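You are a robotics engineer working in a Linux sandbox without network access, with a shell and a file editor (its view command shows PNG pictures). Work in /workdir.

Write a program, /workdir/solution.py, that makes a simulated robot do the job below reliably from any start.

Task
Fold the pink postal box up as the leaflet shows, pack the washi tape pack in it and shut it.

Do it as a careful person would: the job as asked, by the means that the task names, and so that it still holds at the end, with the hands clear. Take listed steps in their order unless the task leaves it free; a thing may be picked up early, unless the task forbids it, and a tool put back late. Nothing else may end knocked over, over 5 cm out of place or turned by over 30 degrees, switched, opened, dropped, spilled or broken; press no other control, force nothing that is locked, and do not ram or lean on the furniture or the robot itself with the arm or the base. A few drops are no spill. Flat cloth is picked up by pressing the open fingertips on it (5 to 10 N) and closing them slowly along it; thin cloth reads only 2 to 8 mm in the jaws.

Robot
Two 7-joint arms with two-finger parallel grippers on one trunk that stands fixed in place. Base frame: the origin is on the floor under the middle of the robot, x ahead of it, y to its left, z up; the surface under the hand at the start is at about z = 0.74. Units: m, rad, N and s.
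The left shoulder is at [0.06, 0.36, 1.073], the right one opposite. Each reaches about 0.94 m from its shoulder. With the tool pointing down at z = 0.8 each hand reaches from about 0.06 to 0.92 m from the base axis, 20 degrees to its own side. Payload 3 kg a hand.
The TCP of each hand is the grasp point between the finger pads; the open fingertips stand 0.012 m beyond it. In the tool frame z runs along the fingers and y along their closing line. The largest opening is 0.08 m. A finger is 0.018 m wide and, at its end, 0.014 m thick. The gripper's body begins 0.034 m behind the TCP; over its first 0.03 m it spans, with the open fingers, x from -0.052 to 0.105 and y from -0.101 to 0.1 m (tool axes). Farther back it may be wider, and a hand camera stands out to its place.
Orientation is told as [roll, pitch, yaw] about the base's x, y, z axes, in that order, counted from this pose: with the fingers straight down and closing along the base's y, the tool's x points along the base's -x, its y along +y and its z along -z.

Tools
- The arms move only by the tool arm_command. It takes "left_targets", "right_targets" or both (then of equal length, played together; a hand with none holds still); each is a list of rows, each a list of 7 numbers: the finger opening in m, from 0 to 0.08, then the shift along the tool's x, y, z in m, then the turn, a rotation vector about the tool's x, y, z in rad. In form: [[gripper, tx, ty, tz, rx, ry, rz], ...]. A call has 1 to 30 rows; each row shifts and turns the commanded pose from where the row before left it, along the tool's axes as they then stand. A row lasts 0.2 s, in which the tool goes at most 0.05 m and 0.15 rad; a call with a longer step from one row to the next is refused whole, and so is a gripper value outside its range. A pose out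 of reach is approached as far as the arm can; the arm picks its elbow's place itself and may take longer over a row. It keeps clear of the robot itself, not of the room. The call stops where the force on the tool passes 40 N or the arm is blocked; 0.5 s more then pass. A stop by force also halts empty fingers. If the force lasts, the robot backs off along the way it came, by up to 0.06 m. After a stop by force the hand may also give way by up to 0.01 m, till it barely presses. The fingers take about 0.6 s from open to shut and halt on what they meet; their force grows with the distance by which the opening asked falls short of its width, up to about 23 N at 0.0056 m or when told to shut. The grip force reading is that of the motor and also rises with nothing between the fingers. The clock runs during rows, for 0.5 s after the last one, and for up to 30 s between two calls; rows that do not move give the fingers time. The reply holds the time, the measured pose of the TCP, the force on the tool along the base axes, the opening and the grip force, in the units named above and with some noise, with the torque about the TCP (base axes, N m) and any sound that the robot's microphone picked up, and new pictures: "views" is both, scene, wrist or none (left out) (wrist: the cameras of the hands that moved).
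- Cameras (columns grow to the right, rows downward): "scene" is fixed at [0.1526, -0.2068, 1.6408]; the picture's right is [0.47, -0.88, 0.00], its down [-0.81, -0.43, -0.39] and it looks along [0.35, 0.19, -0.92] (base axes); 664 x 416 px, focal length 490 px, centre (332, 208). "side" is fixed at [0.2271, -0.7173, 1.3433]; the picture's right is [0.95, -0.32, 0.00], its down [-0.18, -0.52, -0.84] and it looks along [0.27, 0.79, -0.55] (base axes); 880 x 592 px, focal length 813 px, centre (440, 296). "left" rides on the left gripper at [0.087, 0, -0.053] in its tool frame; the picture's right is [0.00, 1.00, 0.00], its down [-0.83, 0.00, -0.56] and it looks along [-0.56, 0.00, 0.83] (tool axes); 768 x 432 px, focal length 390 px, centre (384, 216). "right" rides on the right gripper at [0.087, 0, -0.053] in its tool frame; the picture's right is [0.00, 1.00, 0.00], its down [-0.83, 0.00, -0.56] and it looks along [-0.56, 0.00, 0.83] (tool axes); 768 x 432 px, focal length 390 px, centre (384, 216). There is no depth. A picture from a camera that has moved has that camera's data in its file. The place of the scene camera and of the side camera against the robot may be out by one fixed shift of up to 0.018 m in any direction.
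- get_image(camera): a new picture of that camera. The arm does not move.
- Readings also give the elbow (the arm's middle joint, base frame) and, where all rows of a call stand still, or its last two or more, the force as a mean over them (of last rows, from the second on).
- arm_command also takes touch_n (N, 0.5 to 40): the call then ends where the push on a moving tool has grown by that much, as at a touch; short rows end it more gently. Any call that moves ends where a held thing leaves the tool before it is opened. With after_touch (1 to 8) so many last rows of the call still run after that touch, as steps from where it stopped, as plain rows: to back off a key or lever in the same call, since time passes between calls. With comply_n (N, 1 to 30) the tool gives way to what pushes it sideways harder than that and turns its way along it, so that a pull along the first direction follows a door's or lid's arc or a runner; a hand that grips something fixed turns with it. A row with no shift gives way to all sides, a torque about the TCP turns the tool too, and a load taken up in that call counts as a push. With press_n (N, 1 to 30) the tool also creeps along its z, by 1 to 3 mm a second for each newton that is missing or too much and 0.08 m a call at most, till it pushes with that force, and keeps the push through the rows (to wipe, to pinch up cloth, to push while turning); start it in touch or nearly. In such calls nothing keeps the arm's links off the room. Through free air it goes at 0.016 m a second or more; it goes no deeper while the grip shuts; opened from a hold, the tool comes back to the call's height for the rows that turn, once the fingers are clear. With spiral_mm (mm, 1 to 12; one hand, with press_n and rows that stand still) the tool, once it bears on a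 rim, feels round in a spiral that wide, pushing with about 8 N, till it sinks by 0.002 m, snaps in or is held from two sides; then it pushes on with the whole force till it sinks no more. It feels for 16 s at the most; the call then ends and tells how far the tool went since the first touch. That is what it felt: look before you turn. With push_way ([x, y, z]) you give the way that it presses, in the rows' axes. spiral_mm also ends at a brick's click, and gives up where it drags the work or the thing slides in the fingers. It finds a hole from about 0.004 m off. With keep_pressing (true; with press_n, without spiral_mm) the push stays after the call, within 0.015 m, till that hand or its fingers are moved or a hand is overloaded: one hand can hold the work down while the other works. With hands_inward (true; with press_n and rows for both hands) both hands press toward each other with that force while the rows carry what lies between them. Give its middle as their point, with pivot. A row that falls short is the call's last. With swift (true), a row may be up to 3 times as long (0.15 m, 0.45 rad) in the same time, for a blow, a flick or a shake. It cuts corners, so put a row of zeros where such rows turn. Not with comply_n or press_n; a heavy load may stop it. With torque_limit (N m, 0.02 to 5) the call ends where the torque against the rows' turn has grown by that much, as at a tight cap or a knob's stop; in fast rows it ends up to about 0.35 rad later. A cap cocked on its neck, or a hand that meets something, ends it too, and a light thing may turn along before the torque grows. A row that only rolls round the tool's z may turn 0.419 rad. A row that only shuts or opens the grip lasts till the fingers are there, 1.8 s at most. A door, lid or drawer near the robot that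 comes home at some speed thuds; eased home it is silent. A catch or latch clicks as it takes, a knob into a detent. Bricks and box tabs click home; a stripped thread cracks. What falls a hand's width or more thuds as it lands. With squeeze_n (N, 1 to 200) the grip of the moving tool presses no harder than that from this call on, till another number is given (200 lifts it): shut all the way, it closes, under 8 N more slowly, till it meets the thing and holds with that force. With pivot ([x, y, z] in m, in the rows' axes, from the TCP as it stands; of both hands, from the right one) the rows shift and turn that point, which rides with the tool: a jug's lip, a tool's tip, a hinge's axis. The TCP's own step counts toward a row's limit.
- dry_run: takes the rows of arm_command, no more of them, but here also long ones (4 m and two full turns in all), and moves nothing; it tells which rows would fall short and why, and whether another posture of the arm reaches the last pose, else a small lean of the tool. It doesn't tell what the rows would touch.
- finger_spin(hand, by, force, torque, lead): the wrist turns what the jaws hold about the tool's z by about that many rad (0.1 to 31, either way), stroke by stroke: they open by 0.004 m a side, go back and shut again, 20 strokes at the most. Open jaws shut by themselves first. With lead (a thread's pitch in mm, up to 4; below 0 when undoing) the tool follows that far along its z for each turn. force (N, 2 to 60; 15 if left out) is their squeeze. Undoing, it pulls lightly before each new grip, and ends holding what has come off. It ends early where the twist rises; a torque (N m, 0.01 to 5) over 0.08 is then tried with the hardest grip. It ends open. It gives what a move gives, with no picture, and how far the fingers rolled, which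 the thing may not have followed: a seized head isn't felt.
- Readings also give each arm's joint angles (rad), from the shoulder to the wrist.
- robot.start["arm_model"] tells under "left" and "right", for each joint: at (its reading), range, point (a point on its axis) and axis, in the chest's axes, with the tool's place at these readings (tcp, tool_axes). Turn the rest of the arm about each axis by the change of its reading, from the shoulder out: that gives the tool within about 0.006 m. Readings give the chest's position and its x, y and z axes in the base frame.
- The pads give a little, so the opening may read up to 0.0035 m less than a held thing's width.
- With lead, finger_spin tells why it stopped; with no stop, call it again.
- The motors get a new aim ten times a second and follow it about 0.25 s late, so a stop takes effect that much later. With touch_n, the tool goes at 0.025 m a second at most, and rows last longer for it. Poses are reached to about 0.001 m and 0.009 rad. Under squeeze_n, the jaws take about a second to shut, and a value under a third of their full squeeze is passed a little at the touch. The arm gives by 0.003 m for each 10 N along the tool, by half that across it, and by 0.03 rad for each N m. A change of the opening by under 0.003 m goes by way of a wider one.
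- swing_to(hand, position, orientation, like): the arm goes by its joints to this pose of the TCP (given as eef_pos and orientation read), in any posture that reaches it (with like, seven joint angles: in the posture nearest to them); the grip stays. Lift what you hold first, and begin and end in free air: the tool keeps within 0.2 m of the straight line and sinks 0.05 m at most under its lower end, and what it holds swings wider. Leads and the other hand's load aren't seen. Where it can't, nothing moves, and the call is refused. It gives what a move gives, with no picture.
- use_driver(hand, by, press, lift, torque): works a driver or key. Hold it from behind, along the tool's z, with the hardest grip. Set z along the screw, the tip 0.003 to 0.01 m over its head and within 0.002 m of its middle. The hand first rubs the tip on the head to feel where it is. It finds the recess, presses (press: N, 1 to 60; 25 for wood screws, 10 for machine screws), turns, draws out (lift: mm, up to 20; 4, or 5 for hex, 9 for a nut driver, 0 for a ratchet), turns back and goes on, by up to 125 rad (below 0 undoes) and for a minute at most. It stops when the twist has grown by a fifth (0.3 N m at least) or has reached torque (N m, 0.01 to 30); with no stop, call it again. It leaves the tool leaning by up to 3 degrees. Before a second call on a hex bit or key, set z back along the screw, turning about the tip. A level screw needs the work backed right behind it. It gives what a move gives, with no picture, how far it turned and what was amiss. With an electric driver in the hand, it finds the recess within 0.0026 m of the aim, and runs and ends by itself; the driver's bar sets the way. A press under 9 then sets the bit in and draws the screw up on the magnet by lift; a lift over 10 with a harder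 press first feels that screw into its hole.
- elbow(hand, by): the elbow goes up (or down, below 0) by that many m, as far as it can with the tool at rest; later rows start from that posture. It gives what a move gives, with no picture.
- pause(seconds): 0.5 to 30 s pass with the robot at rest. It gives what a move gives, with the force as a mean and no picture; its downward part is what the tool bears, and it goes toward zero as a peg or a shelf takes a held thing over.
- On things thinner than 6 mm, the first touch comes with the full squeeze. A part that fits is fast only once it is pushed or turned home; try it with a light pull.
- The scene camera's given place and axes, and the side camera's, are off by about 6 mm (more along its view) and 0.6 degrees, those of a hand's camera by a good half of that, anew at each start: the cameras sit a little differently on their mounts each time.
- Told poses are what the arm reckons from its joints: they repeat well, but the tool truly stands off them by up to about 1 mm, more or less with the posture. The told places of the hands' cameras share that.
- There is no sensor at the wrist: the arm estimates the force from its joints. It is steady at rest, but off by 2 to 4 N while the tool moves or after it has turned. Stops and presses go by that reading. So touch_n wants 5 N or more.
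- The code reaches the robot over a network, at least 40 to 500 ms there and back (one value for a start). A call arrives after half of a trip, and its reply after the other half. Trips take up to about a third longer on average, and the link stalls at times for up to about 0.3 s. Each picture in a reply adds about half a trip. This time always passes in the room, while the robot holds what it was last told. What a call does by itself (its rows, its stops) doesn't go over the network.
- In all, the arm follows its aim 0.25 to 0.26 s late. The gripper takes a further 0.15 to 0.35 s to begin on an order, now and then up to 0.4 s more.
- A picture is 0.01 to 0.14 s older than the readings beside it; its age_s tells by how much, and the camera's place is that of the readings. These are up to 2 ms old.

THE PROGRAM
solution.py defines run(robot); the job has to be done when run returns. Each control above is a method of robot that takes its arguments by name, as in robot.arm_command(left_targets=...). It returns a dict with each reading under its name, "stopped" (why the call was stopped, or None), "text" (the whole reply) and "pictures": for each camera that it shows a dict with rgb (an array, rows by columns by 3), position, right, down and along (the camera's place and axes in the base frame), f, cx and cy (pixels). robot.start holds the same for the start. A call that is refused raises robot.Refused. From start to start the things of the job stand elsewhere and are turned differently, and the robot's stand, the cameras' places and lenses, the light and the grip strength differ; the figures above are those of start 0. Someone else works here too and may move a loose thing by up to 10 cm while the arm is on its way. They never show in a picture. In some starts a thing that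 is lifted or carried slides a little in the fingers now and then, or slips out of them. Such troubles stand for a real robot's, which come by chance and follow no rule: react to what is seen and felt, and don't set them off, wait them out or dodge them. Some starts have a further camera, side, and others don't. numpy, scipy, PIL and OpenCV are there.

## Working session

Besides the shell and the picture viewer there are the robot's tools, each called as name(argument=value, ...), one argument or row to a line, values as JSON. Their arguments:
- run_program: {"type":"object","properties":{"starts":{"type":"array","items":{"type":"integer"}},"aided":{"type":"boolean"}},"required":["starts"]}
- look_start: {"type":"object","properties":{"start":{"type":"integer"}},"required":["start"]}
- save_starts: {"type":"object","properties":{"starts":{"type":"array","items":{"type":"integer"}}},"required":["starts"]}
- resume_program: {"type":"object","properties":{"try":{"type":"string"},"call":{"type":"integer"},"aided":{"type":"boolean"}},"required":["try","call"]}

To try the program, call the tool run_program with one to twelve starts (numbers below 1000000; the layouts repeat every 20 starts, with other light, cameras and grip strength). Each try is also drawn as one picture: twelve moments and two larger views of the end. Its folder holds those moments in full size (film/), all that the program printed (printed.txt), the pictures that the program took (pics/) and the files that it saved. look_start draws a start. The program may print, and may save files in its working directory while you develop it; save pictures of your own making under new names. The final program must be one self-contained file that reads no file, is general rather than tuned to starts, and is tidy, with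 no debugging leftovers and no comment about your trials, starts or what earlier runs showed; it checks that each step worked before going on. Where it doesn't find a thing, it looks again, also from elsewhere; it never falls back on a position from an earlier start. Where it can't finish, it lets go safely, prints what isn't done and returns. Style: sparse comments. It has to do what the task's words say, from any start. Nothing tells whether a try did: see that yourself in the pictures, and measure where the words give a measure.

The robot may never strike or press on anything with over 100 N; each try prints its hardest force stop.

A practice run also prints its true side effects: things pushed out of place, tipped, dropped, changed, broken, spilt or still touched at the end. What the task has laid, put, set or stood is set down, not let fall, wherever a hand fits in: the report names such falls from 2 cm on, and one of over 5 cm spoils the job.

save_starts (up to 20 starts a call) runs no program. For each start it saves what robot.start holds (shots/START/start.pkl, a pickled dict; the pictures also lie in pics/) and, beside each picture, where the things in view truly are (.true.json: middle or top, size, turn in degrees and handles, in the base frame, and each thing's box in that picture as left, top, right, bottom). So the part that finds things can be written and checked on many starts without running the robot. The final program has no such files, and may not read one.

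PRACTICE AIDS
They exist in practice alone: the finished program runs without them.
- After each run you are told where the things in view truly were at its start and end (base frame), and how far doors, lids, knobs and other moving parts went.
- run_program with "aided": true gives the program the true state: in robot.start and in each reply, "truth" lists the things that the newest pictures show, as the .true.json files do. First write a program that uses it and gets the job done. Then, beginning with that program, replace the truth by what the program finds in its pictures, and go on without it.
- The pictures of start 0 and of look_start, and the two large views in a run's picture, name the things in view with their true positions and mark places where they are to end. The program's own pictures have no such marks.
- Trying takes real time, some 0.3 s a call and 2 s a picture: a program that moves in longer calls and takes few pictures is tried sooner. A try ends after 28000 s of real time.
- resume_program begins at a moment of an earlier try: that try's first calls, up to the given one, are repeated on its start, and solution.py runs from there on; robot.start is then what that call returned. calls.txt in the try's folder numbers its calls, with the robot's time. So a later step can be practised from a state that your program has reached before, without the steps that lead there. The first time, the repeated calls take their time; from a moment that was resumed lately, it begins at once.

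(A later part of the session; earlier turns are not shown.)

```bash
cd /workdir && cat src/c_eyes.py; cat dev/build.py dev/exp.sh dev/show.sh dev/rs.py dev/sum.sh dev/fin.py
```

```text
# Pictures

def outline_points(spacing=6):
    """Points round all panels: each one's panel, its place in the blank and the outline's direction there."""
    rows = []
    for number, (*_, outline) in enumerate(PANELS.values()):
        for start, end in zip(np.array(outline), np.roll(outline, -1, axis=0)):
            length = norm(end - start)
            count = round(length / spacing)
            rows += [(number, *start + (end - start) * (i + .5) / count, 1, 1, *(end - start) / length, 0, 0)
                     for i in range(count)]
    rows = np.array(rows)
    return rows[:, 0].astype(int), rows[:, 1:5, None], rows[:, 5:, None]


OWNER, POINTS, DIRECTIONS = outline_points()


class Shape:
    """The box in the room, with its creases at given angles."""

    def __init__(self, box, angles):
        self.box, self.angles = box, angles
        self.frames = box @ np.array(list(folded(**angles).values()))
        frames = self.frames[OWNER, :3]
        self.points, self.along, self.face = (frames @ POINTS)[..., 0], (frames @ DIRECTIONS)[..., 0], frames[..., 2]


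def dots(a, b):
    return (a * b).sum(-1, keepdims=True)


class Picture:
    """A camera's picture, read at points in the room."""

    def __init__(self, shot, mount, robot_spheres, subject):
        axes = Rotation.from_matrix(np.transpose([shot['right'], shot['down'], shot['along']])).as_matrix()
        self.told, self.mount = frame(np.multiply(shot['position'], 1000), axes), mount
        self.f, self.centre = shot['f'], np.float32([shot['cx'] - .5, shot['cy'] - .5])
        self.colour = np.log(cv2.GaussianBlur(np.float32(shot['rgb']), (0, 0), .7) + 8)
        # Shade and warm or cool light leave this tint alone: it is high on pink and low on green.
        tint = self.colour @ np.float32([1, -2, 1])
        red = self.colour[..., 0]
        self.tint = tint - np.percentile(tint[red >= np.percentile(red, 30)], 12)
        self.clear = np.ones_like(tint)
        for centre, radius in robot_spheres:
            seen = put(inv(self.pose), centre)
            if seen[2] > max(1.6 * radius, .5 * norm(seen)) and norm(seen) < norm(subject - self.pose[:3, 3]) + 110:
                size = self.f * radius * norm(seen) / seen[2] ** 2
                cv2.circle(self.clear, self.pixels(centre).astype(int).tolist(), int(size), 0, -1)
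        self.pink = np.float32(np.clip(self.tint / .4, .15, 1) - .6) * self.clear

    @property
    def pose(self):
        return self.told @ frame(self.mount[:3], spin(np.radians(self.mount[3:])))

    def pixels(self, points):
        seen = put(inv(self.pose), points)
        return seen[..., :2] / np.maximum(seen[..., 2:], 5) * self.f + self.centre

    def read(self, layer, points):
        pixels = np.float32(self.pixels(points) * len(layer) / len(self.pink))
        values = cv2.remap(layer, pixels.reshape(-1, *pixels.shape[-2:]), None, cv2.INTER_LINEAR)
        return values.reshape(pixels.shape[:-1] + layer.shape[2:])

    def cover(self, shape, fineness=1):
        cover = np.zeros(np.multiply(self.pink.shape, fineness), np.uint8)
        for m, (*_, outline) in zip(shape.frames, PANELS.values()):
            corners = self.pixels(put(m, [(u, v, 1) for u, v in outline]))
            cv2.fillPoly(cover, [np.int32(np.round(8 * fineness * corners))], 1, shift=3)
        return cover

    def edges(self, shape):
        """Outline points on the faces in view, their outward normals across the view, and which show their cut."""
        rays, outward = shape.points - self.pose[:3, 3], np.cross(shape.along, shape.face)
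        normals = np.cross(shape.along, rays)
        normals *= np.sign(dots(normals, outward)) / norm(normals, axis=1)[:, None]
        return shape.points - shape.face * np.sign(dots(shape.face, rays)), normals, dots(outward, rays)[:, 0] < 0

    def across(self, layer, points, normals, offsets):
        return self.read(layer, points + np.multiply.outer(offsets, normals))

    def silhouette(self, shape):
        points, normals, _ = self.edges(shape)
        inside, *outside = self.across(self.cover(shape, 3), shape.points, normals, [-4, 1.2, 3, 6])
        clear = self.across(self.clear, points, normals, [-4, 4]).min(0)
        return points, normals, (inside == 1) & (sum(outside) == 0) & (clear > .9)

    def gaps(self, shape, reach):
        """How far outside the shape's silhouette the card's edge lies, where one is found within reach."""
        points, normals, expected = self.silhouette(shape)
        offsets = np.arange(-reach - 2, reach + 2.1, .5)
        pink = self.across(self.pink, points, normals, offsets)
        fall = sum(pink[4 - i:len(pink) - 4 - i] - pink[4 + i:len(pink) - 4 + i] for i in (1, 2, 4)) / 3
        best = (fall * (1 - .4 * np.abs(offsets[4:-4, None]) / reach)).argmax(0)
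        found = expected & (fall.max(0) > .22) & (best > 0) & (best < len(fall) - 1)
        weights = np.clip(fall, 1e-3, 1) ** 4 * (np.abs(np.arange(len(fall))[:, None] - best) < 5)
        return offsets[4:-4] @ weights / weights.sum(0), normals, expected, found

    def support(self, shape, names):
        """The pink area that the shape explains, with a bonus for these panels' cut edges on pink ground."""
        area = (self.cover(shape) * self.pink).sum() * (norm((self.pose - shape.box)[:3, 3]) / self.f) ** 2
        points, normals, cut = self.edges(shape)
        pink = self.across(self.pink, points, normals, [-3, 0, 1, 2, 5])
        line = np.clip(np.minimum(pink[0], pink[4]) - pink[1:4].min(0), 0, .4)
        return area + 100 * line[cut & np.isin(OWNER, [list(PANELS).index(name) for name in names])].sum()


def scan(pose, probes, reach, step, turns):
    """The pose, shifted and turned, at which the probes (picture, layer, points, weights) add up highest."""
    offsets = np.arange(-reach, reach + .1, step)
    shifts = np.array([(x, y, 0) for x in offsets for y in offsets])
    scores = np.array([sum(picture.read(layer, put(pose @ turn(Z, angle), points) + shifts[:, None]) @ weights
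                           for picture, layer, points, weights in probes) for angle in turns])
    angle, place = np.unravel_index(scores.argmax(), scores.shape)
    return frame(shifts[place]) @ pose @ turn(Z, turns[angle]), scores.max()


def seek(pictures, shape, reach, swivel):
    probes = []
    for picture in pictures:
        points, normals, _ = picture.edges(shape)
        outer = picture.across(picture.cover(shape), points, normals, [4, 9]).max(0) < .5
        points, normals = points[outer][::3], normals[outer][::3]
        pairs = put(inv(shape.box), np.r_[points - 9 * normals, points + 9 * normals])
        probes.append((picture, picture.pink, pairs, np.repeat([1, -1], len(points))))
    return Shape(scan(shape.box, probes, reach, 10, np.arange(-swivel, swivel + 1, 5))[0], shape.angles)


def fit(pictures, shape, slack, mounts=()):
    """Draws the silhouette onto the card's edges; `slack` tells how far each crease may be from its angle."""
    def state(x):
        for (mount, _), values in zip(mounts, x[3 + len(slack):].reshape(-1, 6)):
            mount[:] = values
        angles = {name: shape.angles[name] + change for name, change in zip(slack, x[3:])}
        return Shape(shape.box @ shift(*x[:2]) @ turn(Z, x[2]), shape.angles | angles)

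    def seen(x):
        points = state(x).points
        return np.array([put(inv(picture.pose), points) for picture in pictures])

    spread = np.r_[8, 8, 4, list(slack.values()), np.ravel([spread for _, spread in mounts])]
    x = np.r_[np.zeros(3 + len(slack)), np.ravel([mount for mount, _ in mounts])]
    for reach in (16, 12, 9, 6, 4, 3, 3):
        gaps, normals, _, found = map(np.array, zip(*[picture.gaps(state(x), reach) for picture in pictures]))
        normals = normals @ np.array([picture.pose[:3, :3] for picture in pictures])
        here = seen(x)
        slopes = np.array([dots(seen(x + step) - here, normals)[found, 0] for step in .1 * np.eye(len(x))]) / .1
        trust, step = 1 / (1 + (here[found, 2] / 300) ** 2), np.zeros_like(x)
        for _ in range(4):
            weighted = slopes * trust / (1 + ((gaps[found] - step @ slopes) * 3 / reach) ** 2) ** 2
            step = np.linalg.solve(weighted @ slopes.T + np.diag(spread ** -2.),
                                   weighted @ gaps[found] - x / spread ** 2)
        x = x + step
    return state(x)


def agreement(pictures, shape):
    """The share of the silhouette in view that lies on an edge of the card."""
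    _, _, expected, found = map(np.array, zip(*[picture.gaps(shape, 3.5) for picture in pictures]))
    return found.sum() / max(expected.sum(), 80)


def sweep(pictures, shape, names):
    """Tries these creases through their whole range, the first two also together."""
    def best(*choices):
        trials = [Shape(shape.box, shape.angles | dict(choice)) for choice in product(*choices)]
        return max([shape, *trials], key=lambda trial: sum(picture.support(trial, names) for picture in pictures)
                   - sum(abs(trial.angles[name] - shape.angles[name]) for name in names))

    def span(name, step):
        low, high = {'lid': (-110, 98), 'back': (0, 110)}.get(name, (-15, 140))
        return [(name, angle) for angle in range(low, high, step)]

    if len(names) > 1:
        shape = best(*[span(name, 10) for name in names[:2]])
    for name in names:
        shape = best(span(name, 2))
    return shape


def spot_pack(pictures, pose, reach, least=.35):
    """The pack's pose, by its red, green and lilac rolls, or None."""
    ring = np.array([(cos(a), sin(a), 0) for a in range(0, 360, 20)])
    points, weights = np.r_[14 * ring, 17.3 * ring, 9 * ring] + 18 * Z, np.repeat([1, 1, -2], 18) / 36
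    green, others = [], []
    for picture in pictures:
        blue = picture.colour[..., 2] - picture.colour[..., 1]
        green += [(picture, np.clip(-picture.tint / .3, -.2, 1), points, .4 * weights)]
        others += [(picture, np.clip(picture.tint / .5, 0, 1), points - 39.5 * X, .2 * weights),
                   (picture, np.clip((blue - np.median(blue)) / .35, 0, 1), points + 39.5 * X, .4 * weights)]
    pose, _ = scan(pose, green, reach, 4, [0])
    pose, _ = scan(pose, green + others, 6, 2, np.arange(0, 360, 4))
    pose, score = scan(pose, green + others, 2, .5, np.arange(-3, 3.1, .5))
    SCORES.append(score)
    return pose if score > least else None


def table_edge(pictures, places, ends, axis):
    """The first of these places along the axis where the colour changes all the way between those ends."""
    lines, steps, seen = np.linspace(*ends, 50) + np.multiply.outer(places, axis)[:, None], 0, 30
    for picture in pictures:
        sides = [lines + offset * axis for offset in (-3, 3)]
        bare = np.prod([picture.read(picture.pink, side) < -.15 for side in sides], axis=0)
        step = norm(np.subtract(*[picture.read(picture.colour, side) for side in sides]), axis=2)
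        steps, seen = steps + (bare * np.tanh(step / .5)).sum(1), seen + bare.sum(1)
    steps = steps / seen
    if steps.max() < .3:
        raise Trouble("the table's edge isn't seen")
    first = np.argmax(steps > .55 * steps.max())
    return places[first + steps[first:first + 8].argmax()]

SCORES = []

class Eyes(Arms):
    """Keeps track of the box, its creases, the pack and the table's front edge and left end."""

    def __init__(self, robot):
        super().__init__(robot)
        self.mounts = {camera: np.zeros(6) for camera in ('scene', L, R)}
        self.angles = dict.fromkeys(PANELS, 0.)
        self.locked = set()
        self.edge = self.end = self.pack = None

    def spheres(self):
        """Spheres that enclose both arms."""
        for h, chain in self.chains.items():
            _, joints, axes = chain.forward(np.array(self.reply[f'{h}_joint angles']))
            hand, half = self.reading(h) @ inv(TCP), self.width(h) / 2
            limbs = [(joints[[0, 3]], 85), (joints[[3, 4]], 70), ((joints[3], joints[4] + 70 * SIDE[h] * axes[5]), 65)]
            limbs += [(put(hand, ends), radius) for *ends, radius in (
                (-270 * Z, -110 * Z, 54), ((0, -82, -76), (0, 82, -76), 40), ((87, 0, -64), (87, 0, -70), 28))]
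            for s in (-1, 1):
                limbs += [(put(hand, [(0, s * (half + 7), -8), (0, s * (half + 7), -14)]), 14.5),
                          (put(hand, [(0, s * (half + 11), -24), (0, s * (half + 15), -44)]), 16)]
            for ends, radius in limbs:
                yield from ((centre, radius) for centre in np.linspace(*ends, 8))

    def snap(self, *hands):
        spheres = list(self.spheres())
        return [Picture(self.robot.get_image(camera=camera)['pictures'][camera], self.mounts[camera], spheres,
                        self.box[:3, 3]) for camera in ('scene', *hands)]

    def around(self, h, azimuth, centre, radius, height, lean=0):
        x, y, z = put(self.box, centre)
        spot = x + radius * cos(azimuth), y + radius * sin(azimuth), z + height
        pose = self.within_reach(h, inv(self.box) @ tool(spot, azimuth, lean, azimuth))
        if not near(self.aimed(h), pose, 30, 12):
            self.swing(h, pose)

    def view(self, *hands, aside=0, low=False):
        """Takes these hands to where their cameras see the box from either side."""
        askew = wrap(yaw_of(self.box) + 90)
        if len(hands) > 1 and self.aim[R][1, 3] + self.aim[L][1, 3] > 2 * self.box[1, 3]:
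            hands = R, L
        for h in hands:
            azimuth = askew * (abs(askew) < 55) - (90 + aside) * SIDE[h]
            if low:
                self.around(h, azimuth, 20 * Y, 190, np.clip(self.aimed(h)[2, 3], 125, 260), 42)
                self.fly(h, (up(125 - self.aimed(h)[2, 3]) @ self.aimed(h), 80))
            else:
                self.around(h, azimuth, 30 * Y, 185, 235 + abs(aside), 10)

    def slack(self, find):
        slack = {}
        for name, (parent, *_) in PANELS.items():
            walled_in = name.split()[0] in self.locked and 'wing' not in name
            if (self.angles[name] or parent in slack or name in find) and not walled_in:
                slack[name] = 1 if self.locked and name in ('front', 'back') else 4
        return slack

    def look(self, *hands, **aims):
        """Measures the box anew. The creases in `aims` have been worked on and may be anywhere."""
        def match(start):
            shape = fit(pictures, start, slack)
            if loose := [name for name in aims if slack.get(name, 0) > 1]:
                shape = fit(pictures, sweep(pictures, Shape(shape.box, start.angles), loose), slack)
            return agreement(pictures, shape), shape

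        pictures, slack = self.snap(*hands), self.slack(aims)
        best = match(Shape(self.box, self.angles | aims))
        for enough, angles, reach, swivel in ((.85, self.angles | aims, 120, 30), (.7, self.angles, 200, 180)):
            if best[0] < enough:
                best = max(best, match(seek(pictures, Shape(self.box, angles), reach, swivel)), key=lambda m: m[0])
        SCORES.append((*best, pictures))
        if best[0] < .62:
            raise Trouble("the box isn't seen as expected")
        self.box, self.angles = best[1].box, best[1].angles

    def find_pack(self):
        """Looks for the pack, if need be with the left hand elsewhere."""
        for move in (lambda h: None, self.view, self.park):
            move(L)
            if (pack := spot_pack(self.snap(L), lying(self.edge + 250, self.end - 290, 0), 320)) is not None:
                self.pack = pack
                return
        raise Trouble("the pack isn't seen")

    def survey(self):
        """Finds the flat blank, calibrates the cameras on it, and finds the table's edges and the pack."""
        for mount in self.mounts.values():
            mount[:] = 0
        self.box = lying(520, -80, -90)
        pictures = self.snap(L, R)
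        for h in SIDE:
            self.park(h)
        scene, close = self.snap(), []
        self.box = seek(pictures + scene, Shape(self.box, self.angles), 300, 180).box
        for azimuth in (50, 140):
            for h in SIDE:
                self.around(h, -azimuth * SIDE[h], 60 * Y, 190, 235)
            pictures = self.snap(L, R)
            scene, close = scene + pictures[:1], close + pictures[1:]
        shape = seek(close, Shape(self.box, self.angles), 50, 10)
        self.mounts['scene'][:3] = (shape.box - seek(scene, shape, 50, 0).box)[:3, 3] @ scene[0].told[:3, :3]
        spreads = {'scene': (12, .7), L: (3.5, .4), R: (3.5, .4)}
        shape = fit(scene + close, shape, {}, [(self.mounts[name], np.repeat(spreads[name], 3)) for name in spreads])
        SCORES.append((agreement(close, shape), shape, close))
        if min(agreement([picture], shape) for picture in close) < .6 or agreement(scene, shape) < .7:
            raise Trouble("the flat blank isn't seen")
        self.box = shape.box
        x, y, _ = put(self.box, 70 * Y)
        pictures = scene + close
        self.edge = table_edge(pictures, x - np.arange(50, 400), [(0, y - 300, TABLE), (0, y + 150, TABLE)], X)
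        self.end = table_edge(pictures, y + np.arange(90, 550), [(self.edge + d, 0, TABLE) for d in (10, 380)], Y)
        self.find_pack()


"""python dev/build.py [final] [stub] [halt] [last=NAME] [from=RUNDIR:N:NAME]"""
import sys,os,re
os.chdir('/workdir'); A=dict((a.split('=',1)+[1])[:2] for a in sys.argv[1:])
s=''.join(open('src/'+f).read() for f in ('a_geo.py','b_arms.py','c_eyes.py',*['c_stub.py']*('stub' in A),'d_job.py'))
if 'final' in A: s=''.join(l for l in s.splitlines(True) if 'SCORES' not in l)
if 'final' not in A:
    first,state=[],None
    if 'from' in A:
        d,n,name=A['from'].split(':'); first=[name]; state=open(f'runs/{d}/state{n}.pkl','rb').read()
    s+=open('dev/wrap.py').read()+re.search(r'ARM=.*\n',open('dev/base3.py').read())[0]+f"FIRST={first!r}; STATE={state!r}; LAST={A.get('last')!r}; HALT={'halt' in A}\n"
    if 'extra' in A: s+=open('dev/'+A['extra']+'.py').read()
open('solution.py','w').write(s); compile(s,'solution.py','exec')
# usage: exp.sh FROM 'sed-expr' [extra]
cd /workdir; python dev/build.py "from=$1" $3; sed -i "$2" solution.py; python -c "compile(open('solution.py').read(),'s','exec')"
cd /workdir; cut -c1-190 $(ls -d runs/* | tail -1)/log.txt | grep -v "view+\|rise+\|hover+\|^STEP" | sed 's/\( l\[.*\) r\[[^|]*|/\1 |/'

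def run(robot):
    job = Dev(robot)
    vars(job).update(pickle.loads(STATE))
    for h in SIDE: job.resync(h); job.opening[h] = min(80, job.width(h))
    if FIRST[0].startswith("shut"): job.look(L, R, lid=LID0, tuck=60 + LID0 / 3, back=89)
    try: job.work(); job.log('DONE')
    except SystemExit: pass
    except Unfinished as e: job.log('UNFINISHED', str(e)[:60])
    job.log({k: job.true[k] for k in ('back', 'lid', 'tuck', 'left wing', 'right wing')})
LID0 = -4
cd /workdir; date +%T; for d in runs/$1_*; do echo "== $d $(tail -1 $d/log.txt | cut -c1-60) minlook $(grep -o 'LOOK [0-9.]*' $d/log.txt | sort | head -1) $(grep -o 'PACK [0-9.]*' $d/log.txt | sort | head -2 | tr '\n' ' ') $(grep LOOK $d/log.txt | tail -1 | cut -c7-120)"; grep "^ .*limit" $d/log.txt | cut -c1-110; grep SAID $d/log.txt | cut -c1-110; grep -A12 Traceback $d/printed.txt | tail -3; done
import pickle,glob,sys
for d in sorted(glob.glob('runs/*')):
    n=int(d[5:8])
    if n<int(sys.argv[1]): continue
    try: L=pickle.load(open(d+'/looks.pkl','rb'))
    except Exception: continue
    S=[l for l in L if l['step'].startswith('shut')]
    if len(S)<2 or not S[-1]['true']: continue
    a,b=S[0]['true'],S[-1]['true']
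    f=lambda t:' '.join(f"{t.get(k,0):6.1f}" for k in ('back','lid','tuck','front','left wing','right wing'))
    print(d[5:].ljust(13),f(a),'|',f(b),'|',f"{b['back']+b['lid']:.1f}",len(S))
```

```bash
cd /workdir && cat dev/wrap.py; ls runs | tail -20; ls runs/113_start111 runs/113_start111/film; cat runs/113_start115/printed.txt | cut -c1-200
```

```text
# ---- development wrapper
import json, pickle, sys, time
LONG = {'front wall': 'front', 'back wall': 'back', 'tuck flap': 'tuck', 'lid': 'lid'}
for _s in SIDE:
    LONG.update({f'{_s} front ear': f'{_s} front ear', f'{_s} back ear': f'{_s} back ear', f'{_s} outer wall': f'{_s} wall', f'{_s} wall top': f'{_s} rim', f'{_s} inner wall': f'{_s} lining', f'{_s} lid wing': f'{_s} wing'})
def short(n): return n if ' ' not in n else n[0] + {'wall': 'O', 'rim': 'T', 'lining': 'I', 'wing': 'w', 'front ear': 'fe', 'back ear': 'be'}[n.split(' ', 1)[1]]
def fm(v, d=0): return '[' + ' '.join(f'{x + 0:.{d}f}' for x in np.round(v, d)) + ']'
class Tap:
    def __init__(s, robot, dev): s._r = robot; s._d = dev; s.start = robot.start; s.Refused = robot.Refused
    def __getattr__(s, k):
        def f(**kw):
            r = getattr(s._r, k)(**kw); s._d.saw(k, kw, r); return r
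        return f
class Dev(Job):
    def __init__(s, robot):
        s.T = {}; s.true = {}; s.shown = {}; s.n = 0; s.looks = []; s.logf = open('log.txt', 'w'); LOGF.append(s.logf); s.peak = {}
        tap = Tap(robot, s); s.note(robot.start)
        if 'arm_model' not in robot.start:
            tap.start = dict(robot.pause(seconds=.5), arm_model=ARM)
        super().__init__(tap)
    def log(s, *a): print(*a, file=s.logf, flush=True)
    def note(s, r):
        for t in r.get('truth') or []:
            s.T[t['name']] = t
            k = LONG.get(t['name'][16:])
            if k: s.true[k] = t['now']
    def saw(s, k, kw, r):
        s.n += 1; s.note(r)
        if k == 'get_image':
            c = kw['camera']
            if c != 'side' and r['pictures'][c]: s.shots[c] = dict({a: b for a, b in r['pictures'][c].items() if a != 'rgb'}, n=s.n)
            return
        f = sys._getframe(3)
        while f.f_code.co_name in ('call', 'play', 'go', 'fly', 'grip', 'seize', 'press', 'wait', 'swing', 'park', 'around'): f = f.f_back
        s.reply = r
        o = f"  {s.n}:{r['t']:.0f} {f.f_code.co_name}+{f.f_lineno - f.f_code.co_firstlineno}" + ('' if k == 'arm_command' else ' ' + k)
        for h in SIDE:
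            if h + '_targets' in kw or (k == 'pause'):
                o += f" {h[0]}{fm(s.actual(h)[:3, 3], int(s.actual(h)[2, 3] < 4))} e{fm((s.actual(h) - s.aimed(h))[:3, 3], 1)} F{fm(s.box[:3, :3].T @ r[h + '_force'])} g{s.width(h):.1f}"
        b = s.T.get('pink postal box')
        if b: o += f" |{fm(put(inv(s.box), np.array(b['centre']) * 1000))} {wrap(b['yaw'] - yaw_of(s.box)):.0f}/{b['tilt']}"
        for n, a in s.true.items():
            if abs(a - s.shown.get(n, 0)) >= (1 if n == "back" and len(s.locked) > 1 else 2): o += f' {short(n)}={a:.0f}'; s.shown[n] = a
        known = ("stops so far", 't:', 'left_', 'right_', 'chest', 'left joints allow', 'right joints allow')
        o += ''.join(' !!' + l[:110] for l in r['text'].split('\n') if not l.startswith(known) and (k != 'swing_to' or r['stopped']))
        notes = {a: b for a, b in r.get('notes', {}).items() if a[1] != 'f' or a.endswith('table') or b > 25}
        if notes: o += ' {' + ' '.join(f'{a}={b:.0f}' for a, b in notes.items()) + '}'
        s.log(o)
    def snap(s, *hands):
        s.shots = {}
        out = super().snap(*hands)
        f = sys._getframe(1)
        s.looks.append(dict(n=s.n, shots=s.shots, by=f.f_code.co_name, aims=f.f_locals.get('aims'), box=s.box, angles=dict(s.angles), pack=s.pack, T=dict(s.T), true=dict(s.true), locked=set(s.locked), step=getattr(s, 'step', ''),
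                            mounts={k: v.copy() for k, v in s.mounts.items()}, edge=s.edge, end=s.end, reply={k: v for k, v in s.reply.items() if k not in ('pictures', 'truth')}))
        pickle.dump(s.looks, open('looks.pkl', 'wb'))
        return out
    def report(s, box, angles):
        while SCORES:
            r = SCORES.pop(0)
            if not isinstance(r, tuple): s.log(f'  {s.n} PACK {r:.2f}'); continue
            share, sh, _ = r; d = inv(box) @ sh.box
            o = f'  {s.n} LOOK {share:.2f} moved{fm([*d[:2, 3], yaw_of(d)], 1)}' + ''.join(f' {short(n)}={a:.0f}' for n, a in sh.angles.items() if abs(a - angles[n]) > 3)
            if b := s.T.get('pink postal box'):
                d = inv(lying(b['centre'][0] * 1000, b['centre'][1] * 1000, b['yaw'])) @ sh.box
                o += f' ERR{fm([*d[:2, 3], yaw_of(d)], 1)}' + ''.join(f' {short(n)}={sh.angles[n]:.0f}({a:.0f})' for n, a in s.true.items() if abs(a - sh.angles[n]) > (3 if n in ('lid', 'back') else 7))
            s.log(o)
    def look(s, *hands, **aims):
        old = s.box, s.angles
        try: super().look(*hands, **aims)
        finally: s.report(*old)
    def find_pack(s):
        try: super().find_pack()
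        finally: s.report(s.box, s.angles)
    def attempt(s, name, do, done, aims):
        if FIRST and not name.startswith(FIRST[0]): return True
        FIRST.clear(); s.step = name
        s.log('STEP', name, s.n, repr(dict(box=[round(float(x), 1) for x in (*s.box[:2, 3], yaw_of(s.box))], edge=s.edge and round(s.edge), end=s.end and round(s.end), holder=s.holder, locked=s.locked)))
        pickle.dump({k: v for k, v in vars(s).items() if k in KEEP}, open(f'state{s.n}.pkl', 'wb'))
        def did():
            try: do()
            except Trouble as e:
                s.log('TROUBLE', str(e)[:150])
                if 'side' in s.robot.start.get('pictures', {}) or 1:
                    try: s.robot.get_image(camera='side')
                    except Exception: pass
                if HALT: raise SystemExit
                raise
        ok = super().attempt(name, did, done, aims)
        if LAST and name.startswith(LAST): raise SystemExit
        return ok
KEEP = ('box', 'angles', 'pack', 'locked', 'edge', 'end', 'holder', 'grasp', 'resting', 'level', 'aim', 'doubt', 'held', 'opening', 'mounts', 'true', 'T', 'n')
_Job = Job
def run(robot):
    job = Dev(robot)
    if STATE: vars(job).update(pickle.loads(STATE))
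    try: job.work(); job.log('DONE')
    except SystemExit: pass
    except Unfinished as e:
        job.log('UNFINISHED', str(e)[:60])
        try: job.withdraw()
        except Trouble: pass
def print(*a, file=None, _p=print, **k):
    if file: _p(*a, file=file, **k)
    else: _p('SAID', *[str(x)[:170] for x in a], file=LOGF[0], flush=True)
LOGF = []
109_start101
110_start101
111_start101
112_start81
112_start84
112_start87
112_start93
113_start111
113_start112
113_start113
113_start114
113_start115
113_start116
113_start117
113_start118
113_start119
113_start120
114_start115
115_start115
115_start118
runs/113_start111:
calls.txt
film
film.png
pics
printed.txt
solution.py

runs/113_start111/film:
00_0s.png
01_63s.png
02_136s.png
03_280s.png
04_332s.png
05_356s.png
06_453s.png
07_491s.png
08_526s.png
09_544s.png
10_598s.png
11_645s.png
shutting the lid: stopped in row 8 (left hand): the force on the tool passed its limit at 40 N (the readings are from after the stop); the commanded pose is now the measured one
shutting the lid: not done yet
shutting the lid: not done yet
shutting the lid: not done yet
shutting the lid: not done yet
shutting the lid: not done yet
shutting the lid: not done yet
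shutting the lid: not done yet
shutting the lid: not done yet
shutting the lid: not done yet
Not done: shutting the lid.
```

View /workdir/runs/113_start111/film.png

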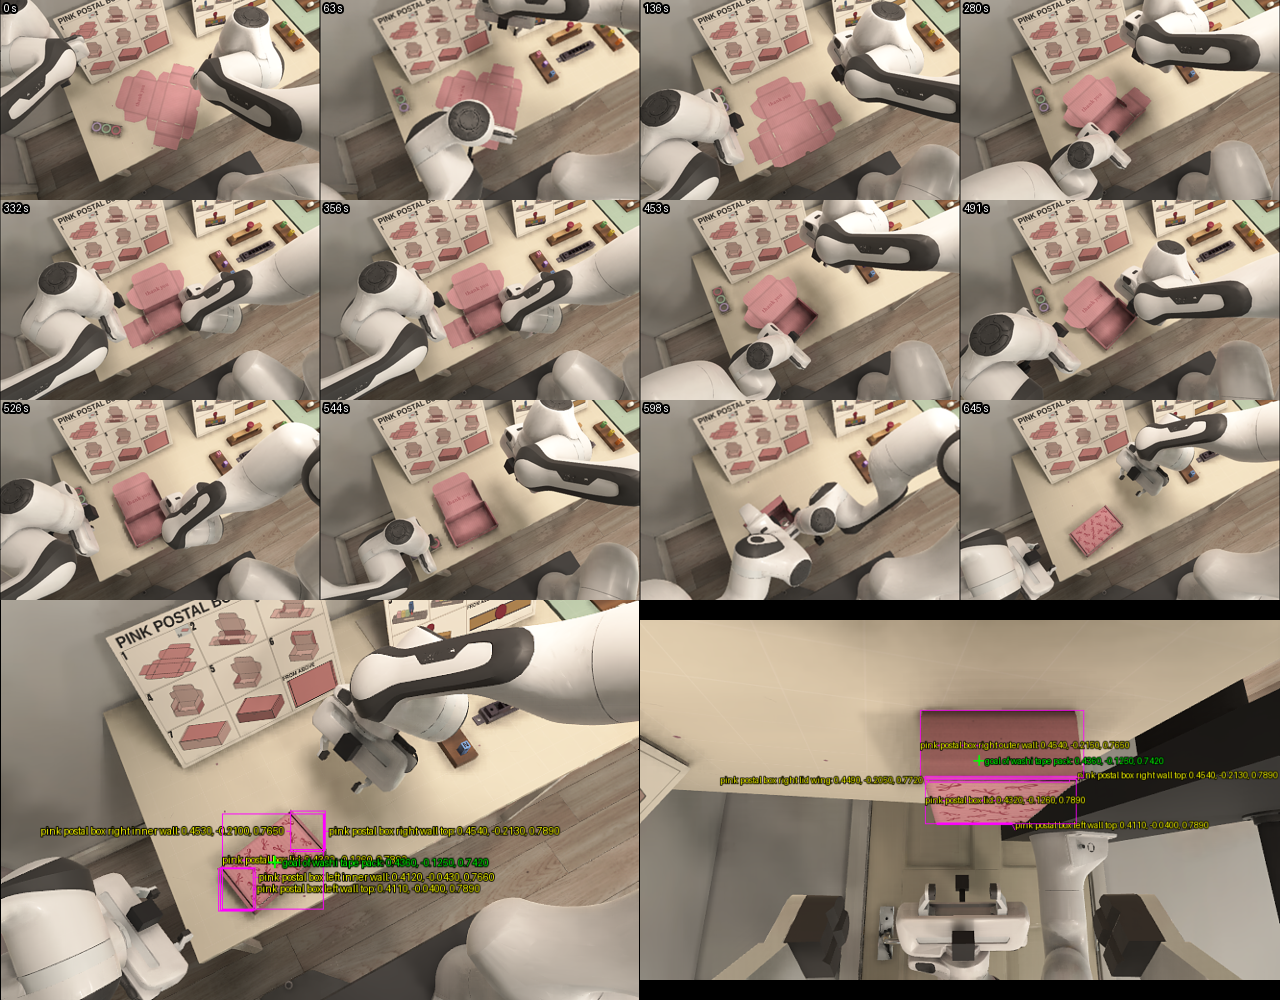

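```bash
cd /workdir && sed -n '/STEP folding the tuck/,$p' runs/115_start115/log.txt | cut -c1-220; ls runs/113_start115/pics | tail -80 | head -30; tail -90 runs/113_start115/calls.txt | head -20 | cut -c1-200
```

```text
STEP folding the tuck flap and the lid up 315 {'box': [412.6, -142.5, -90.2], 'edge': 224, 'end': 130, 'holder': None, 'locked': {'left', 'right'}}
  316:674 view+11 swing_to |[0 -3 1] 0/0
  317:679 hover+3 swing_to |[0 -3 1] 0/0
  320 LOOK 0.94 moved[-0.7 -4.0 0.0] ERR[-1.2 -1.4 -0.1]
  321:686 hold+6 r[87 -33 31] e[-0.9 -0.1 -0.9] F[-2 2 -2] g39.8 |[1 1 1] 0/0
  322:687 hold+7 r[88 -33 31] e[0.0 0.0 -0.3] F[-1 1 -2] g6.3 |[-1 2 1] 0/0
  323:689 carry+4 r[27 -59 32] e[0.0 -0.1 0.1] F[0 -1 -2] g6.3 |[-68 -48 1] 15/0
  324:694 view+11 swing_to |[-1 2 1] 0/0
  326 LOOK 0.99 moved[-0.6 0.7 -0.4] rw=93 ERR[-0.1 -1.6 -0.4]
  327:699 raise_lid+11 swing_to |[0 2 1] 0/0
  328:701 raise_lid+12 l[-45 189 74] e[-0.2 -0.6 0.4] F[-1 -2 2] g64.1 |[0 2 1] 0/0
  329:704 raise_lid+13 l[-45 139 151] e[-0.1 0.5 -0.1] F[-1 -3 2] g12.2 |[0 2 1] 0/0 lid=-33
  330:705 raise_lid+15 l[-45 139 151] e[0.0 0.1 -0.1] F[-2 -2 3] g1.6 |[0 2 1] 0/0 tuck=9
  331:708 raise_lid+16 l[-45 154 110] e[0.1 1.3 0.5] F[-3 -2 6] g1.6 |[0 2 1] 0/0 tuck=79 lid=-63
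  332:710 raise_lid+17 l[-47 141 112] e[-1.9 5.0 2.0] F[-7 9 8] g1.6 |[0 -3 1] 1/0 lid=-70 back=92 rT=89
  333:712 raise_lid+18 l[-45 130 102] e[-0.3 2.8 1.2] F[-5 0 5] g1.6 |[0 0 1] 0/0 tuck=122 rI=91
  334:715 raise_lid+19 pause l[-45 130 101] e[-0.4 2.7 1.0] F[-5 1 5] g1.6 r[89 -34 31] e[0.4 -0.8 -0.1] F[1 -4 -1] g6.3 |[0 0 1] 0/0
  335:718 raise_lid+20 l[-45 1 165] e[-0.3 1.2 -0.2] F[-3 0 4] g1.6 |[0 1 1] 0/0 tuck=35 lid=15
  336:727 raise_lid+21 pause l[-45 1 165] e[-0.1 0.9 -0.4] F[-2 0 2] g1.6 r[89 -33 32] e[0.1 -0.2 0.3] F[-1 -2 -1] g6.3 |[0 1 1] 0/0
  337:728 raise_lid+22 l[-45 36 169] e[-0.2 0.0 0.3] F[-2 -3 3] g1.6 |[0 2 1] 0/0 tuck=54 lid=-3
  338:730 raise_lid+23 l[-45 37 168] e[-0.3 0.2 -0.7] F[-3 -3 2] g29.5 |[0 2 1] 0/0
  339:732 raise_lid+24 l[-145 5 213] e[0.5 0.0 -0.5] F[-2 -2 1] g29.5 |[0 2 1] 0/0
  340:733 release+3 r[89 -33 32] e[0.0 0.2 0.1] F[-1 0 -1] g30.2 |[0 2 1] 0/0
  341:736 rise+3 r[79 -9 141] e[4.1 -6.8 -20.5] F[-2 -1 -2] g30.2 |[0 2 1] 0/0 !!right hand out of reach, approached as far as the arm can: row 5 (row 5: joint 6, 7 at its end (1 is at the sh
  342:743 view+8 swing_to |[1 6 1] 2/0 lid=-16
  343:745 view+9 r[190 20 125] e[0.4 -0.3 -0.1] F[-3 0 4] g79.6 |[1 6 1] 2/0
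  344:749 view+8 swing_to |[1 6 1] 2/0
  345:751 view+9 l[-156 63 125] e[0.0 0.6 -0.3] F[-3 -2 3] g79.6 |[1 6 1] 2/0
  348 LOOK 0.97 moved[1.4 5.2 2.7] back=89 lid=-12 tuck=54 ERR[0.0 -1.2 0.3] lid=-12(-16)
STEP shutting the lid 348 {'box': [364.8, -74.3, -72.7], 'edge': 224, 'end': 130, 'holder': None, 'locked': {'left', 'right'}}
  349:758 rise+3 l[-155 65 260] e[0.0 0.3 -0.1] F[-2 -3 0] g79.6 |[0 1 1] -0/0
  350:762 hover+3 swing_to |[0 1 1] -0/0
  353 LOOK 0.94 moved[0.8 0.6 -0.2] ERR[0.8 -0.7 0.1] lid=-13(-16)
  354:766 shut_lid+18 l[0 83 167] e[0.1 -0.4 0.3] F[-2 -1 3] g34.4 |[-1 1 1] -0/0
  355:768 shut_lid+19 l[0 59 136] e[0.5 -0.2 0.4] F[-3 -2 7] g20.2 |[0 0 1] -0/0 tuck=132 lid=-11
  356:772 shut_lid+21 l[0 -31 67] e[0.4 1.2 0.5] F[-4 -2 4] g19.6 |[0 -2 1] -0/0 tuck=138 lid=71
  357:774 shut_lid+23 l[0 -56 49] e[0.3 0.7 0.7] F[-2 -3 5] g56.3 |[0 -9 1] -0/0 tuck=91 lid=88
  358:780 shut_lid+30 pause l[0 -57 48] e[0.2 0.5 -0.1] F[-2 -2 4] g56.3 r[188 5 125] e[0.2 -0.2 -0.1] F[-3 0 2] g79.6 |[0 -9 1] -0/0
  359:782 shut_lid+31 l[0 -56 178] e[0.1 0.7 -0.9] F[-3 -3 2] g56.3 |[0 -9 1] -0/0
  360:786 view+8 swing_to |[0 -9 1] -0/0
  361:788 view+9 l[-150 65 126] e[-0.7 1.0 0.9] F[-2 -1 2] g79.9 |[0 -9 1] -0/0
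  362:789 view+9 r[188 6 125] e[0.2 0.1 -0.2] F[-2 -2 2] g79.6 |[0 -9 1] -0/0
  365 LOOK 0.97 moved[-0.2 -9.6 -0.1] lid=94 tuck=93 ERR[-0.6 -0.5 0.0] lid=94(89)
DONE
421_right.json
421_right.png
431_scene.json
431_scene.png
432_left.json
432_left.png
433_right.json
433_right.png
436_scene.json
436_scene.png
437_left.json
437_left.png
438_right.json
438_right.png
449_scene.json
449_scene.png
450_left.json
450_left.png
451_right.json
451_right.png
454_scene.json
454_scene.png
455_left.json
455_left.png
456_right.json
456_right.png
467_scene.json
467_scene.png
468_left.json
468_left.png
431 945.6 s arm_command
432 949.0 s arm_command
433 951.5 s arm_command
434 957.4 s pause
435 959.2 s arm_command
436 964.3 s swing_to
437 966.1 s arm_command
438 967.7 s swing_to
439 968.8 s arm_command
440 969.3 s get_image
441 970.0 s get_image
442 970.6 s get_image
443 976.9 s arm_command
444 981.0 s swing_to
445 981.4 s get_image
446 982.1 s get_image
447 982.8 s get_image
448 985.2 s arm_command
449 988.0 s arm_command
450 991.3 s arm_command
```

```bash
cd /workdir && sh dev/exp.sh 115_start115:348:shutting 's/^            self.fly(h, start)$/            self.box = self.box @ shift(0, 0, -2.5); self.fly(h, start)/' halt && grep -n "shift(0, 0, -2.5)" solution.py
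```

```text
1209:            self.box = self.box @ shift(0, 0, -2.5); self.fly(h, start)
```

resume_program(
  try="115_start115",
  call=348,
  aided=true,
)

```text
start 115: the program ran to its end; ended at 788 s after 17 calls; force stops 0; side effects: none; picture: runs/116_start115/film.png
truly, at the start (base frame, m): pink postal box middle [0.335, -0.146, 0.741], turned -74.0 degrees; washi tape pack middle [0.473, 0.057, 0.75], turned -24.0 degrees; pink postal box inside top [0.339, -0.145, 0.742], turned -74.0 degrees; pink postal box left lid wing middle [0.458, -0.007, 0.741], turned to 0.0 degrees (shut 90.0, open 0.0); pink postal box left back ear middle [0.378, -0.018, 0.741], turned to 0.0 degrees (shut 90.0, open 0.0); pink postal box tuck flap middle [0.554, -0.084, 0.741], turned to -0.0 degrees (shut 90.0, open 0.0); pink postal box lid middle [0.483, -0.104, 0.741], turned to -0.0 degrees (shut 90.0, open 0.0); pink postal box back wall middle [0.41, -0.125, 0.741], turned to -0.0 degrees (shut 90.0, open 0.0); pink postal box left wall top middle [0.297, -0.01, 0.741], turned to 0.0 degrees (shut 90.0, open 0.0); pink postal box left inner wall middle [0.29, 0.015, 0.741], turned to 0.0 degrees (shut 90.0, open 0.0); pink postal box left outer wall middle [0.304, -0.035, 0.741], turned to 0.0 degrees (shut 90.0, open 0.0); letter peg middle [0.48, -0.55, 0.767], turned -90.0 degrees; letter peg middle [0.425, -0.55, 0.767], turned -90.0 degrees; pink postal box right lid wing middle [0.512, -0.2, 0.741], turned to 0.0 degrees (shut 90.0, open 0.0); letter rack middle [0.425, -0.55, 0.75], turned -90.0 degrees; letter peg middle [0.37, -0.55, 0.767], turned -90.0 degrees
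truly, at the end (base frame, m): pink postal box middle [0.357, -0.076, 0.741], turned -74.0 degrees; washi tape pack middle [0.356, -0.076, 0.752], turned -75.0 degrees; pink postal box inside top [0.361, -0.074, 0.742], turned -74.0 degrees; pink postal box left wall top middle [0.333, 0.01, 0.789], turned to 86.9 degrees (shut 90.0, open 0.0); pink postal box left back ear middle [0.362, 0.018, 0.763], turned to 89.5 degrees (shut 90.0, open 0.0); pink postal box right wall top middle [0.381, -0.161, 0.789], turned to 89.6 degrees (shut 90.0, open 0.0); pink postal box left outer wall middle [0.333, 0.012, 0.765], turned to 89.4 degrees (shut 90.0, open 0.0); pink postal box left inner wall middle [0.334, 0.007, 0.766], turned to 92.2 degrees (shut 90.0, open 0.0); pink postal box left lid wing middle [0.334, 0.002, 0.769], turned to 95.4 degrees (shut 90.0, open 0.0); pink postal box right outer wall middle [0.382, -0.163, 0.765], turned to 89.5 degrees (shut 90.0, open 0.0); pink postal box right back ear middle [0.41, -0.153, 0.763], turned to 89.5 degrees (shut 90.0, open 0.0); pink postal box right inner wall middle [0.381, -0.159, 0.766], turned to 90.5 degrees (shut 90.0, open 0.0); pink postal box right lid wing middle [0.377, -0.153, 0.769], turned to 96.8 degrees (shut 90.0, open 0.0); pink postal box right front ear middle [0.352, -0.169, 0.764], turned to 89.5 degrees (shut 90.0, open 0.0); pink postal box left front ear middle [0.304, 0.001, 0.764], turned to 89.5 degrees (shut 90.0, open 0.0); pink postal box back wall middle [0.408, -0.061, 0.765], turned to 91.6 degrees (shut 90.0, open 0.0)
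truly, parts that move: pink postal box left lid wing turns from 90 (shut) to 0 (open) degrees: 0 at the start, 0 to 162.5 on the way, 95.4 at the end; pink postal box left back ear turns from 90 (shut) to 0 (open) degrees: 0 at the start, -37.7 to 148.1 on the way, 89.5 at the end; pink postal box tuck flap turns from 90 (shut) to 0 (open) degrees: -0 at the start, -0 to 137.2 on the way, 88.9 at the end; pink postal box lid turns from 90 (shut) to 0 (open) degrees: -0 at the start, -112.3 to 90.7 on the way, 90.6 at the end; pink postal box back wall turns from 90 (shut) to 0 (open) degrees: -0 at the start, -0.1 to 154.6 on the way, 91.6 at the end; pink postal box left wall top turns from 90 (shut) to 0 (open) degrees: 0 at the start, 0 to 89 on the way, 86.9 at the end; pink postal box left inner wall turns from 90 (shut) to 0 (open) degrees: 0 at the start, 0 to 109.9 on the way, 92.2 at the end; pink postal box left outer wall turns from 90 (shut) to 0 (open) degrees: 0 at the start, -0.4 to 90.5 on the way, 89.4 at the end
```

```bash
cd /workdir && sh dev/show.sh
```

```text
  353 LOOK 0.97 moved[-0.7 -1.9 -1.1] ERR[0.2 -0.3 0.2] lid=-13(-16)
  354:762 shut_lid+18 l[0 83 167] e[0.3 -1.1 -0.1] F[0 1 2] g34.2 |[0 0 4] -0/0
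  355:765 shut_lid+19 l[0 59 136] e[0.2 0.6 0.1] F[-2 -1 7] g19.4 |[0 0 4] -0/0 tuck=137 lid=-12
  356:768 shut_lid+21 l[1 -31 66] e[0.6 0.8 -0.4] F[-3 -1 3] g20.0 |[0 1 4] 1/0 tuck=134 lid=74
  357:771 shut_lid+23 l[0 -57 49] e[0.3 0.2 0.1] F[0 -1 4] g56.0 |[0 -6 4] -0/0 tuck=89 lid=91
  358:777 shut_lid+30 pause l[0 -57 49] e[0.3 0.3 0.1] F[0 -1 5] g55.8 |[0 -6 4] -0/0
  359:779 shut_lid+31 l[-1 -57 177] e[-0.6 0.0 -1.2] F[-1 -2 1] g55.8 |[0 -6 4] -0/0
  365 LOOK 0.87 moved[0.2 -5.9 -0.3] front=86 lid=96 tuck=93 ERR[0.2 0.1 -0.1] lid=96(91) back=89(92)
DONE
```

```bash
cd /workdir && sed -n 335,385p runs/113_start115/calls.txt | tr '\n' ';'; echo; ls runs/113_start115/pics | grep png | sed -n '/^29/,$p' | head -50 | tr '\n' ' '; cat dev/mont.py; cat dev/peek.py | head -40
```

```text
335 716.5 s pause;336 719.7 s arm_command;337 728.6 s pause;338 730.1 s arm_command;339 731.7 s arm_command;340 733.4 s arm_command;341 735.1 s arm_command;342 737.2 s arm_command;343 743.7 s swing_to;344 745.3 s arm_command;345 750.0 s swing_to;346 751.6 s arm_command;347 752.1 s get_image;348 752.9 s get_image;349 753.6 s get_image;350 757.5 s arm_command;351 761.4 s swing_to;352 761.8 s get_image;353 762.5 s get_image;354 763.2 s get_image;355 765.5 s arm_command;356 767.9 s arm_command;357 771.3 s arm_command;358 773.9 s arm_command;359 775.1 s arm_command;360 776.8 s arm_command;361 778.3 s arm_command;362 779.5 s arm_command;363 781.4 s arm_command;364 782.9 s arm_command;365 787.1 s swing_to;366 789.0 s arm_command;367 795.8 s swing_to;368 797.5 s arm_command;369 798.0 s get_image;370 798.6 s get_image;371 799.3 s get_image;372 805.8 s arm_command;373 810.4 s swing_to;374 810.8 s get_image;375 811.5 s get_image;376 812.2 s get_image;377 814.6 s arm_command;378 817.4 s arm_command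;379 820.8 s arm_command;380 823.4 s arm_command;381 829.4 s pause;382 831.4 s arm_command;383 836.4 s swing_to;384 837.8 s arm_command;385 839.8 s swing_to;
294_scene.png 295_left.png 296_right.png 301_scene.png 302_left.png 314_scene.png 315_left.png 316_scene.png 317_left.png 318_scene.png 319_left.png 325_scene.png 326_left.png 330_scene.png 331_left.png 333_scene.png 334_right.png 335_scene.png 336_left.png 341_scene.png 342_left.png 345_scene.png 346_left.png 347_right.png 352_scene.png 353_left.png 374_scene.png 375_left.png 376_right.png 379_scene.png 380_left.png 381_right.png 396_scene.png 397_left.png 398_right.png 401_scene.png 402_left.png 403_right.png 414_scene.png 415_left.png 416_right.png 419_scene.png 420_left.png 421_right.png 431_scene.png 432_left.png 433_right.png 436_scene.png 437_left.png 438_right.png import sys
from PIL import Image, ImageDraw
def mont(files,out,cols=2,rot=False,scale=1.0):
    ims=[Image.open(f).convert('RGB') for f in files]
    ims=[im.rotate(180) if rot and ('left' in f or 'right' in f) else im for im,f in zip(ims,files)]
    ims=[im.resize((int(im.width*scale),int(im.height*scale))) for im in ims]
    w=max(i.width for i in ims);h=max(i.height for i in ims)
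    W=Image.new('RGB',(w*cols,h*((len(ims)+cols-1)//cols)))
    for i,im in enumerate(ims):
        ImageDraw.Draw(im).text((3,3),files[i].split('/')[-1],fill=(255,255,0))
        W.paste(im,((i%cols)*w,(i//cols)*h))
    W.save(out)
if __name__=='__main__':
    mont(sys.argv[4:],'/workdir/pics/'+sys.argv[1]+'.png',int(sys.argv[2]),True,float(sys.argv[3]))
def run(robot):
    f=open('log.txt','w')
    print(robot.start['text'],file=f)
    T={}
    for c in ('scene','left','right','side'):
        try:
            r=robot.get_image(camera=c)
            for t in r.get('truth') or []: T[t['name']]=t
        except Exception as e: pass
    for k,t in T.items(): print(k[-18:],t.get('centre'),t.get('yaw'),t.get('tilt'),t.get('now'),file=f)
```

```bash
cd /workdir/runs/113_start115/pics && python ../../../dev/mont.py m 3 0.7 374_scene.png 375_left.png 376_right.png 379_scene.png 380_left.png 381_right.png 396_scene.png 397_left.png 398_right.png
```

```text
(no output)
```

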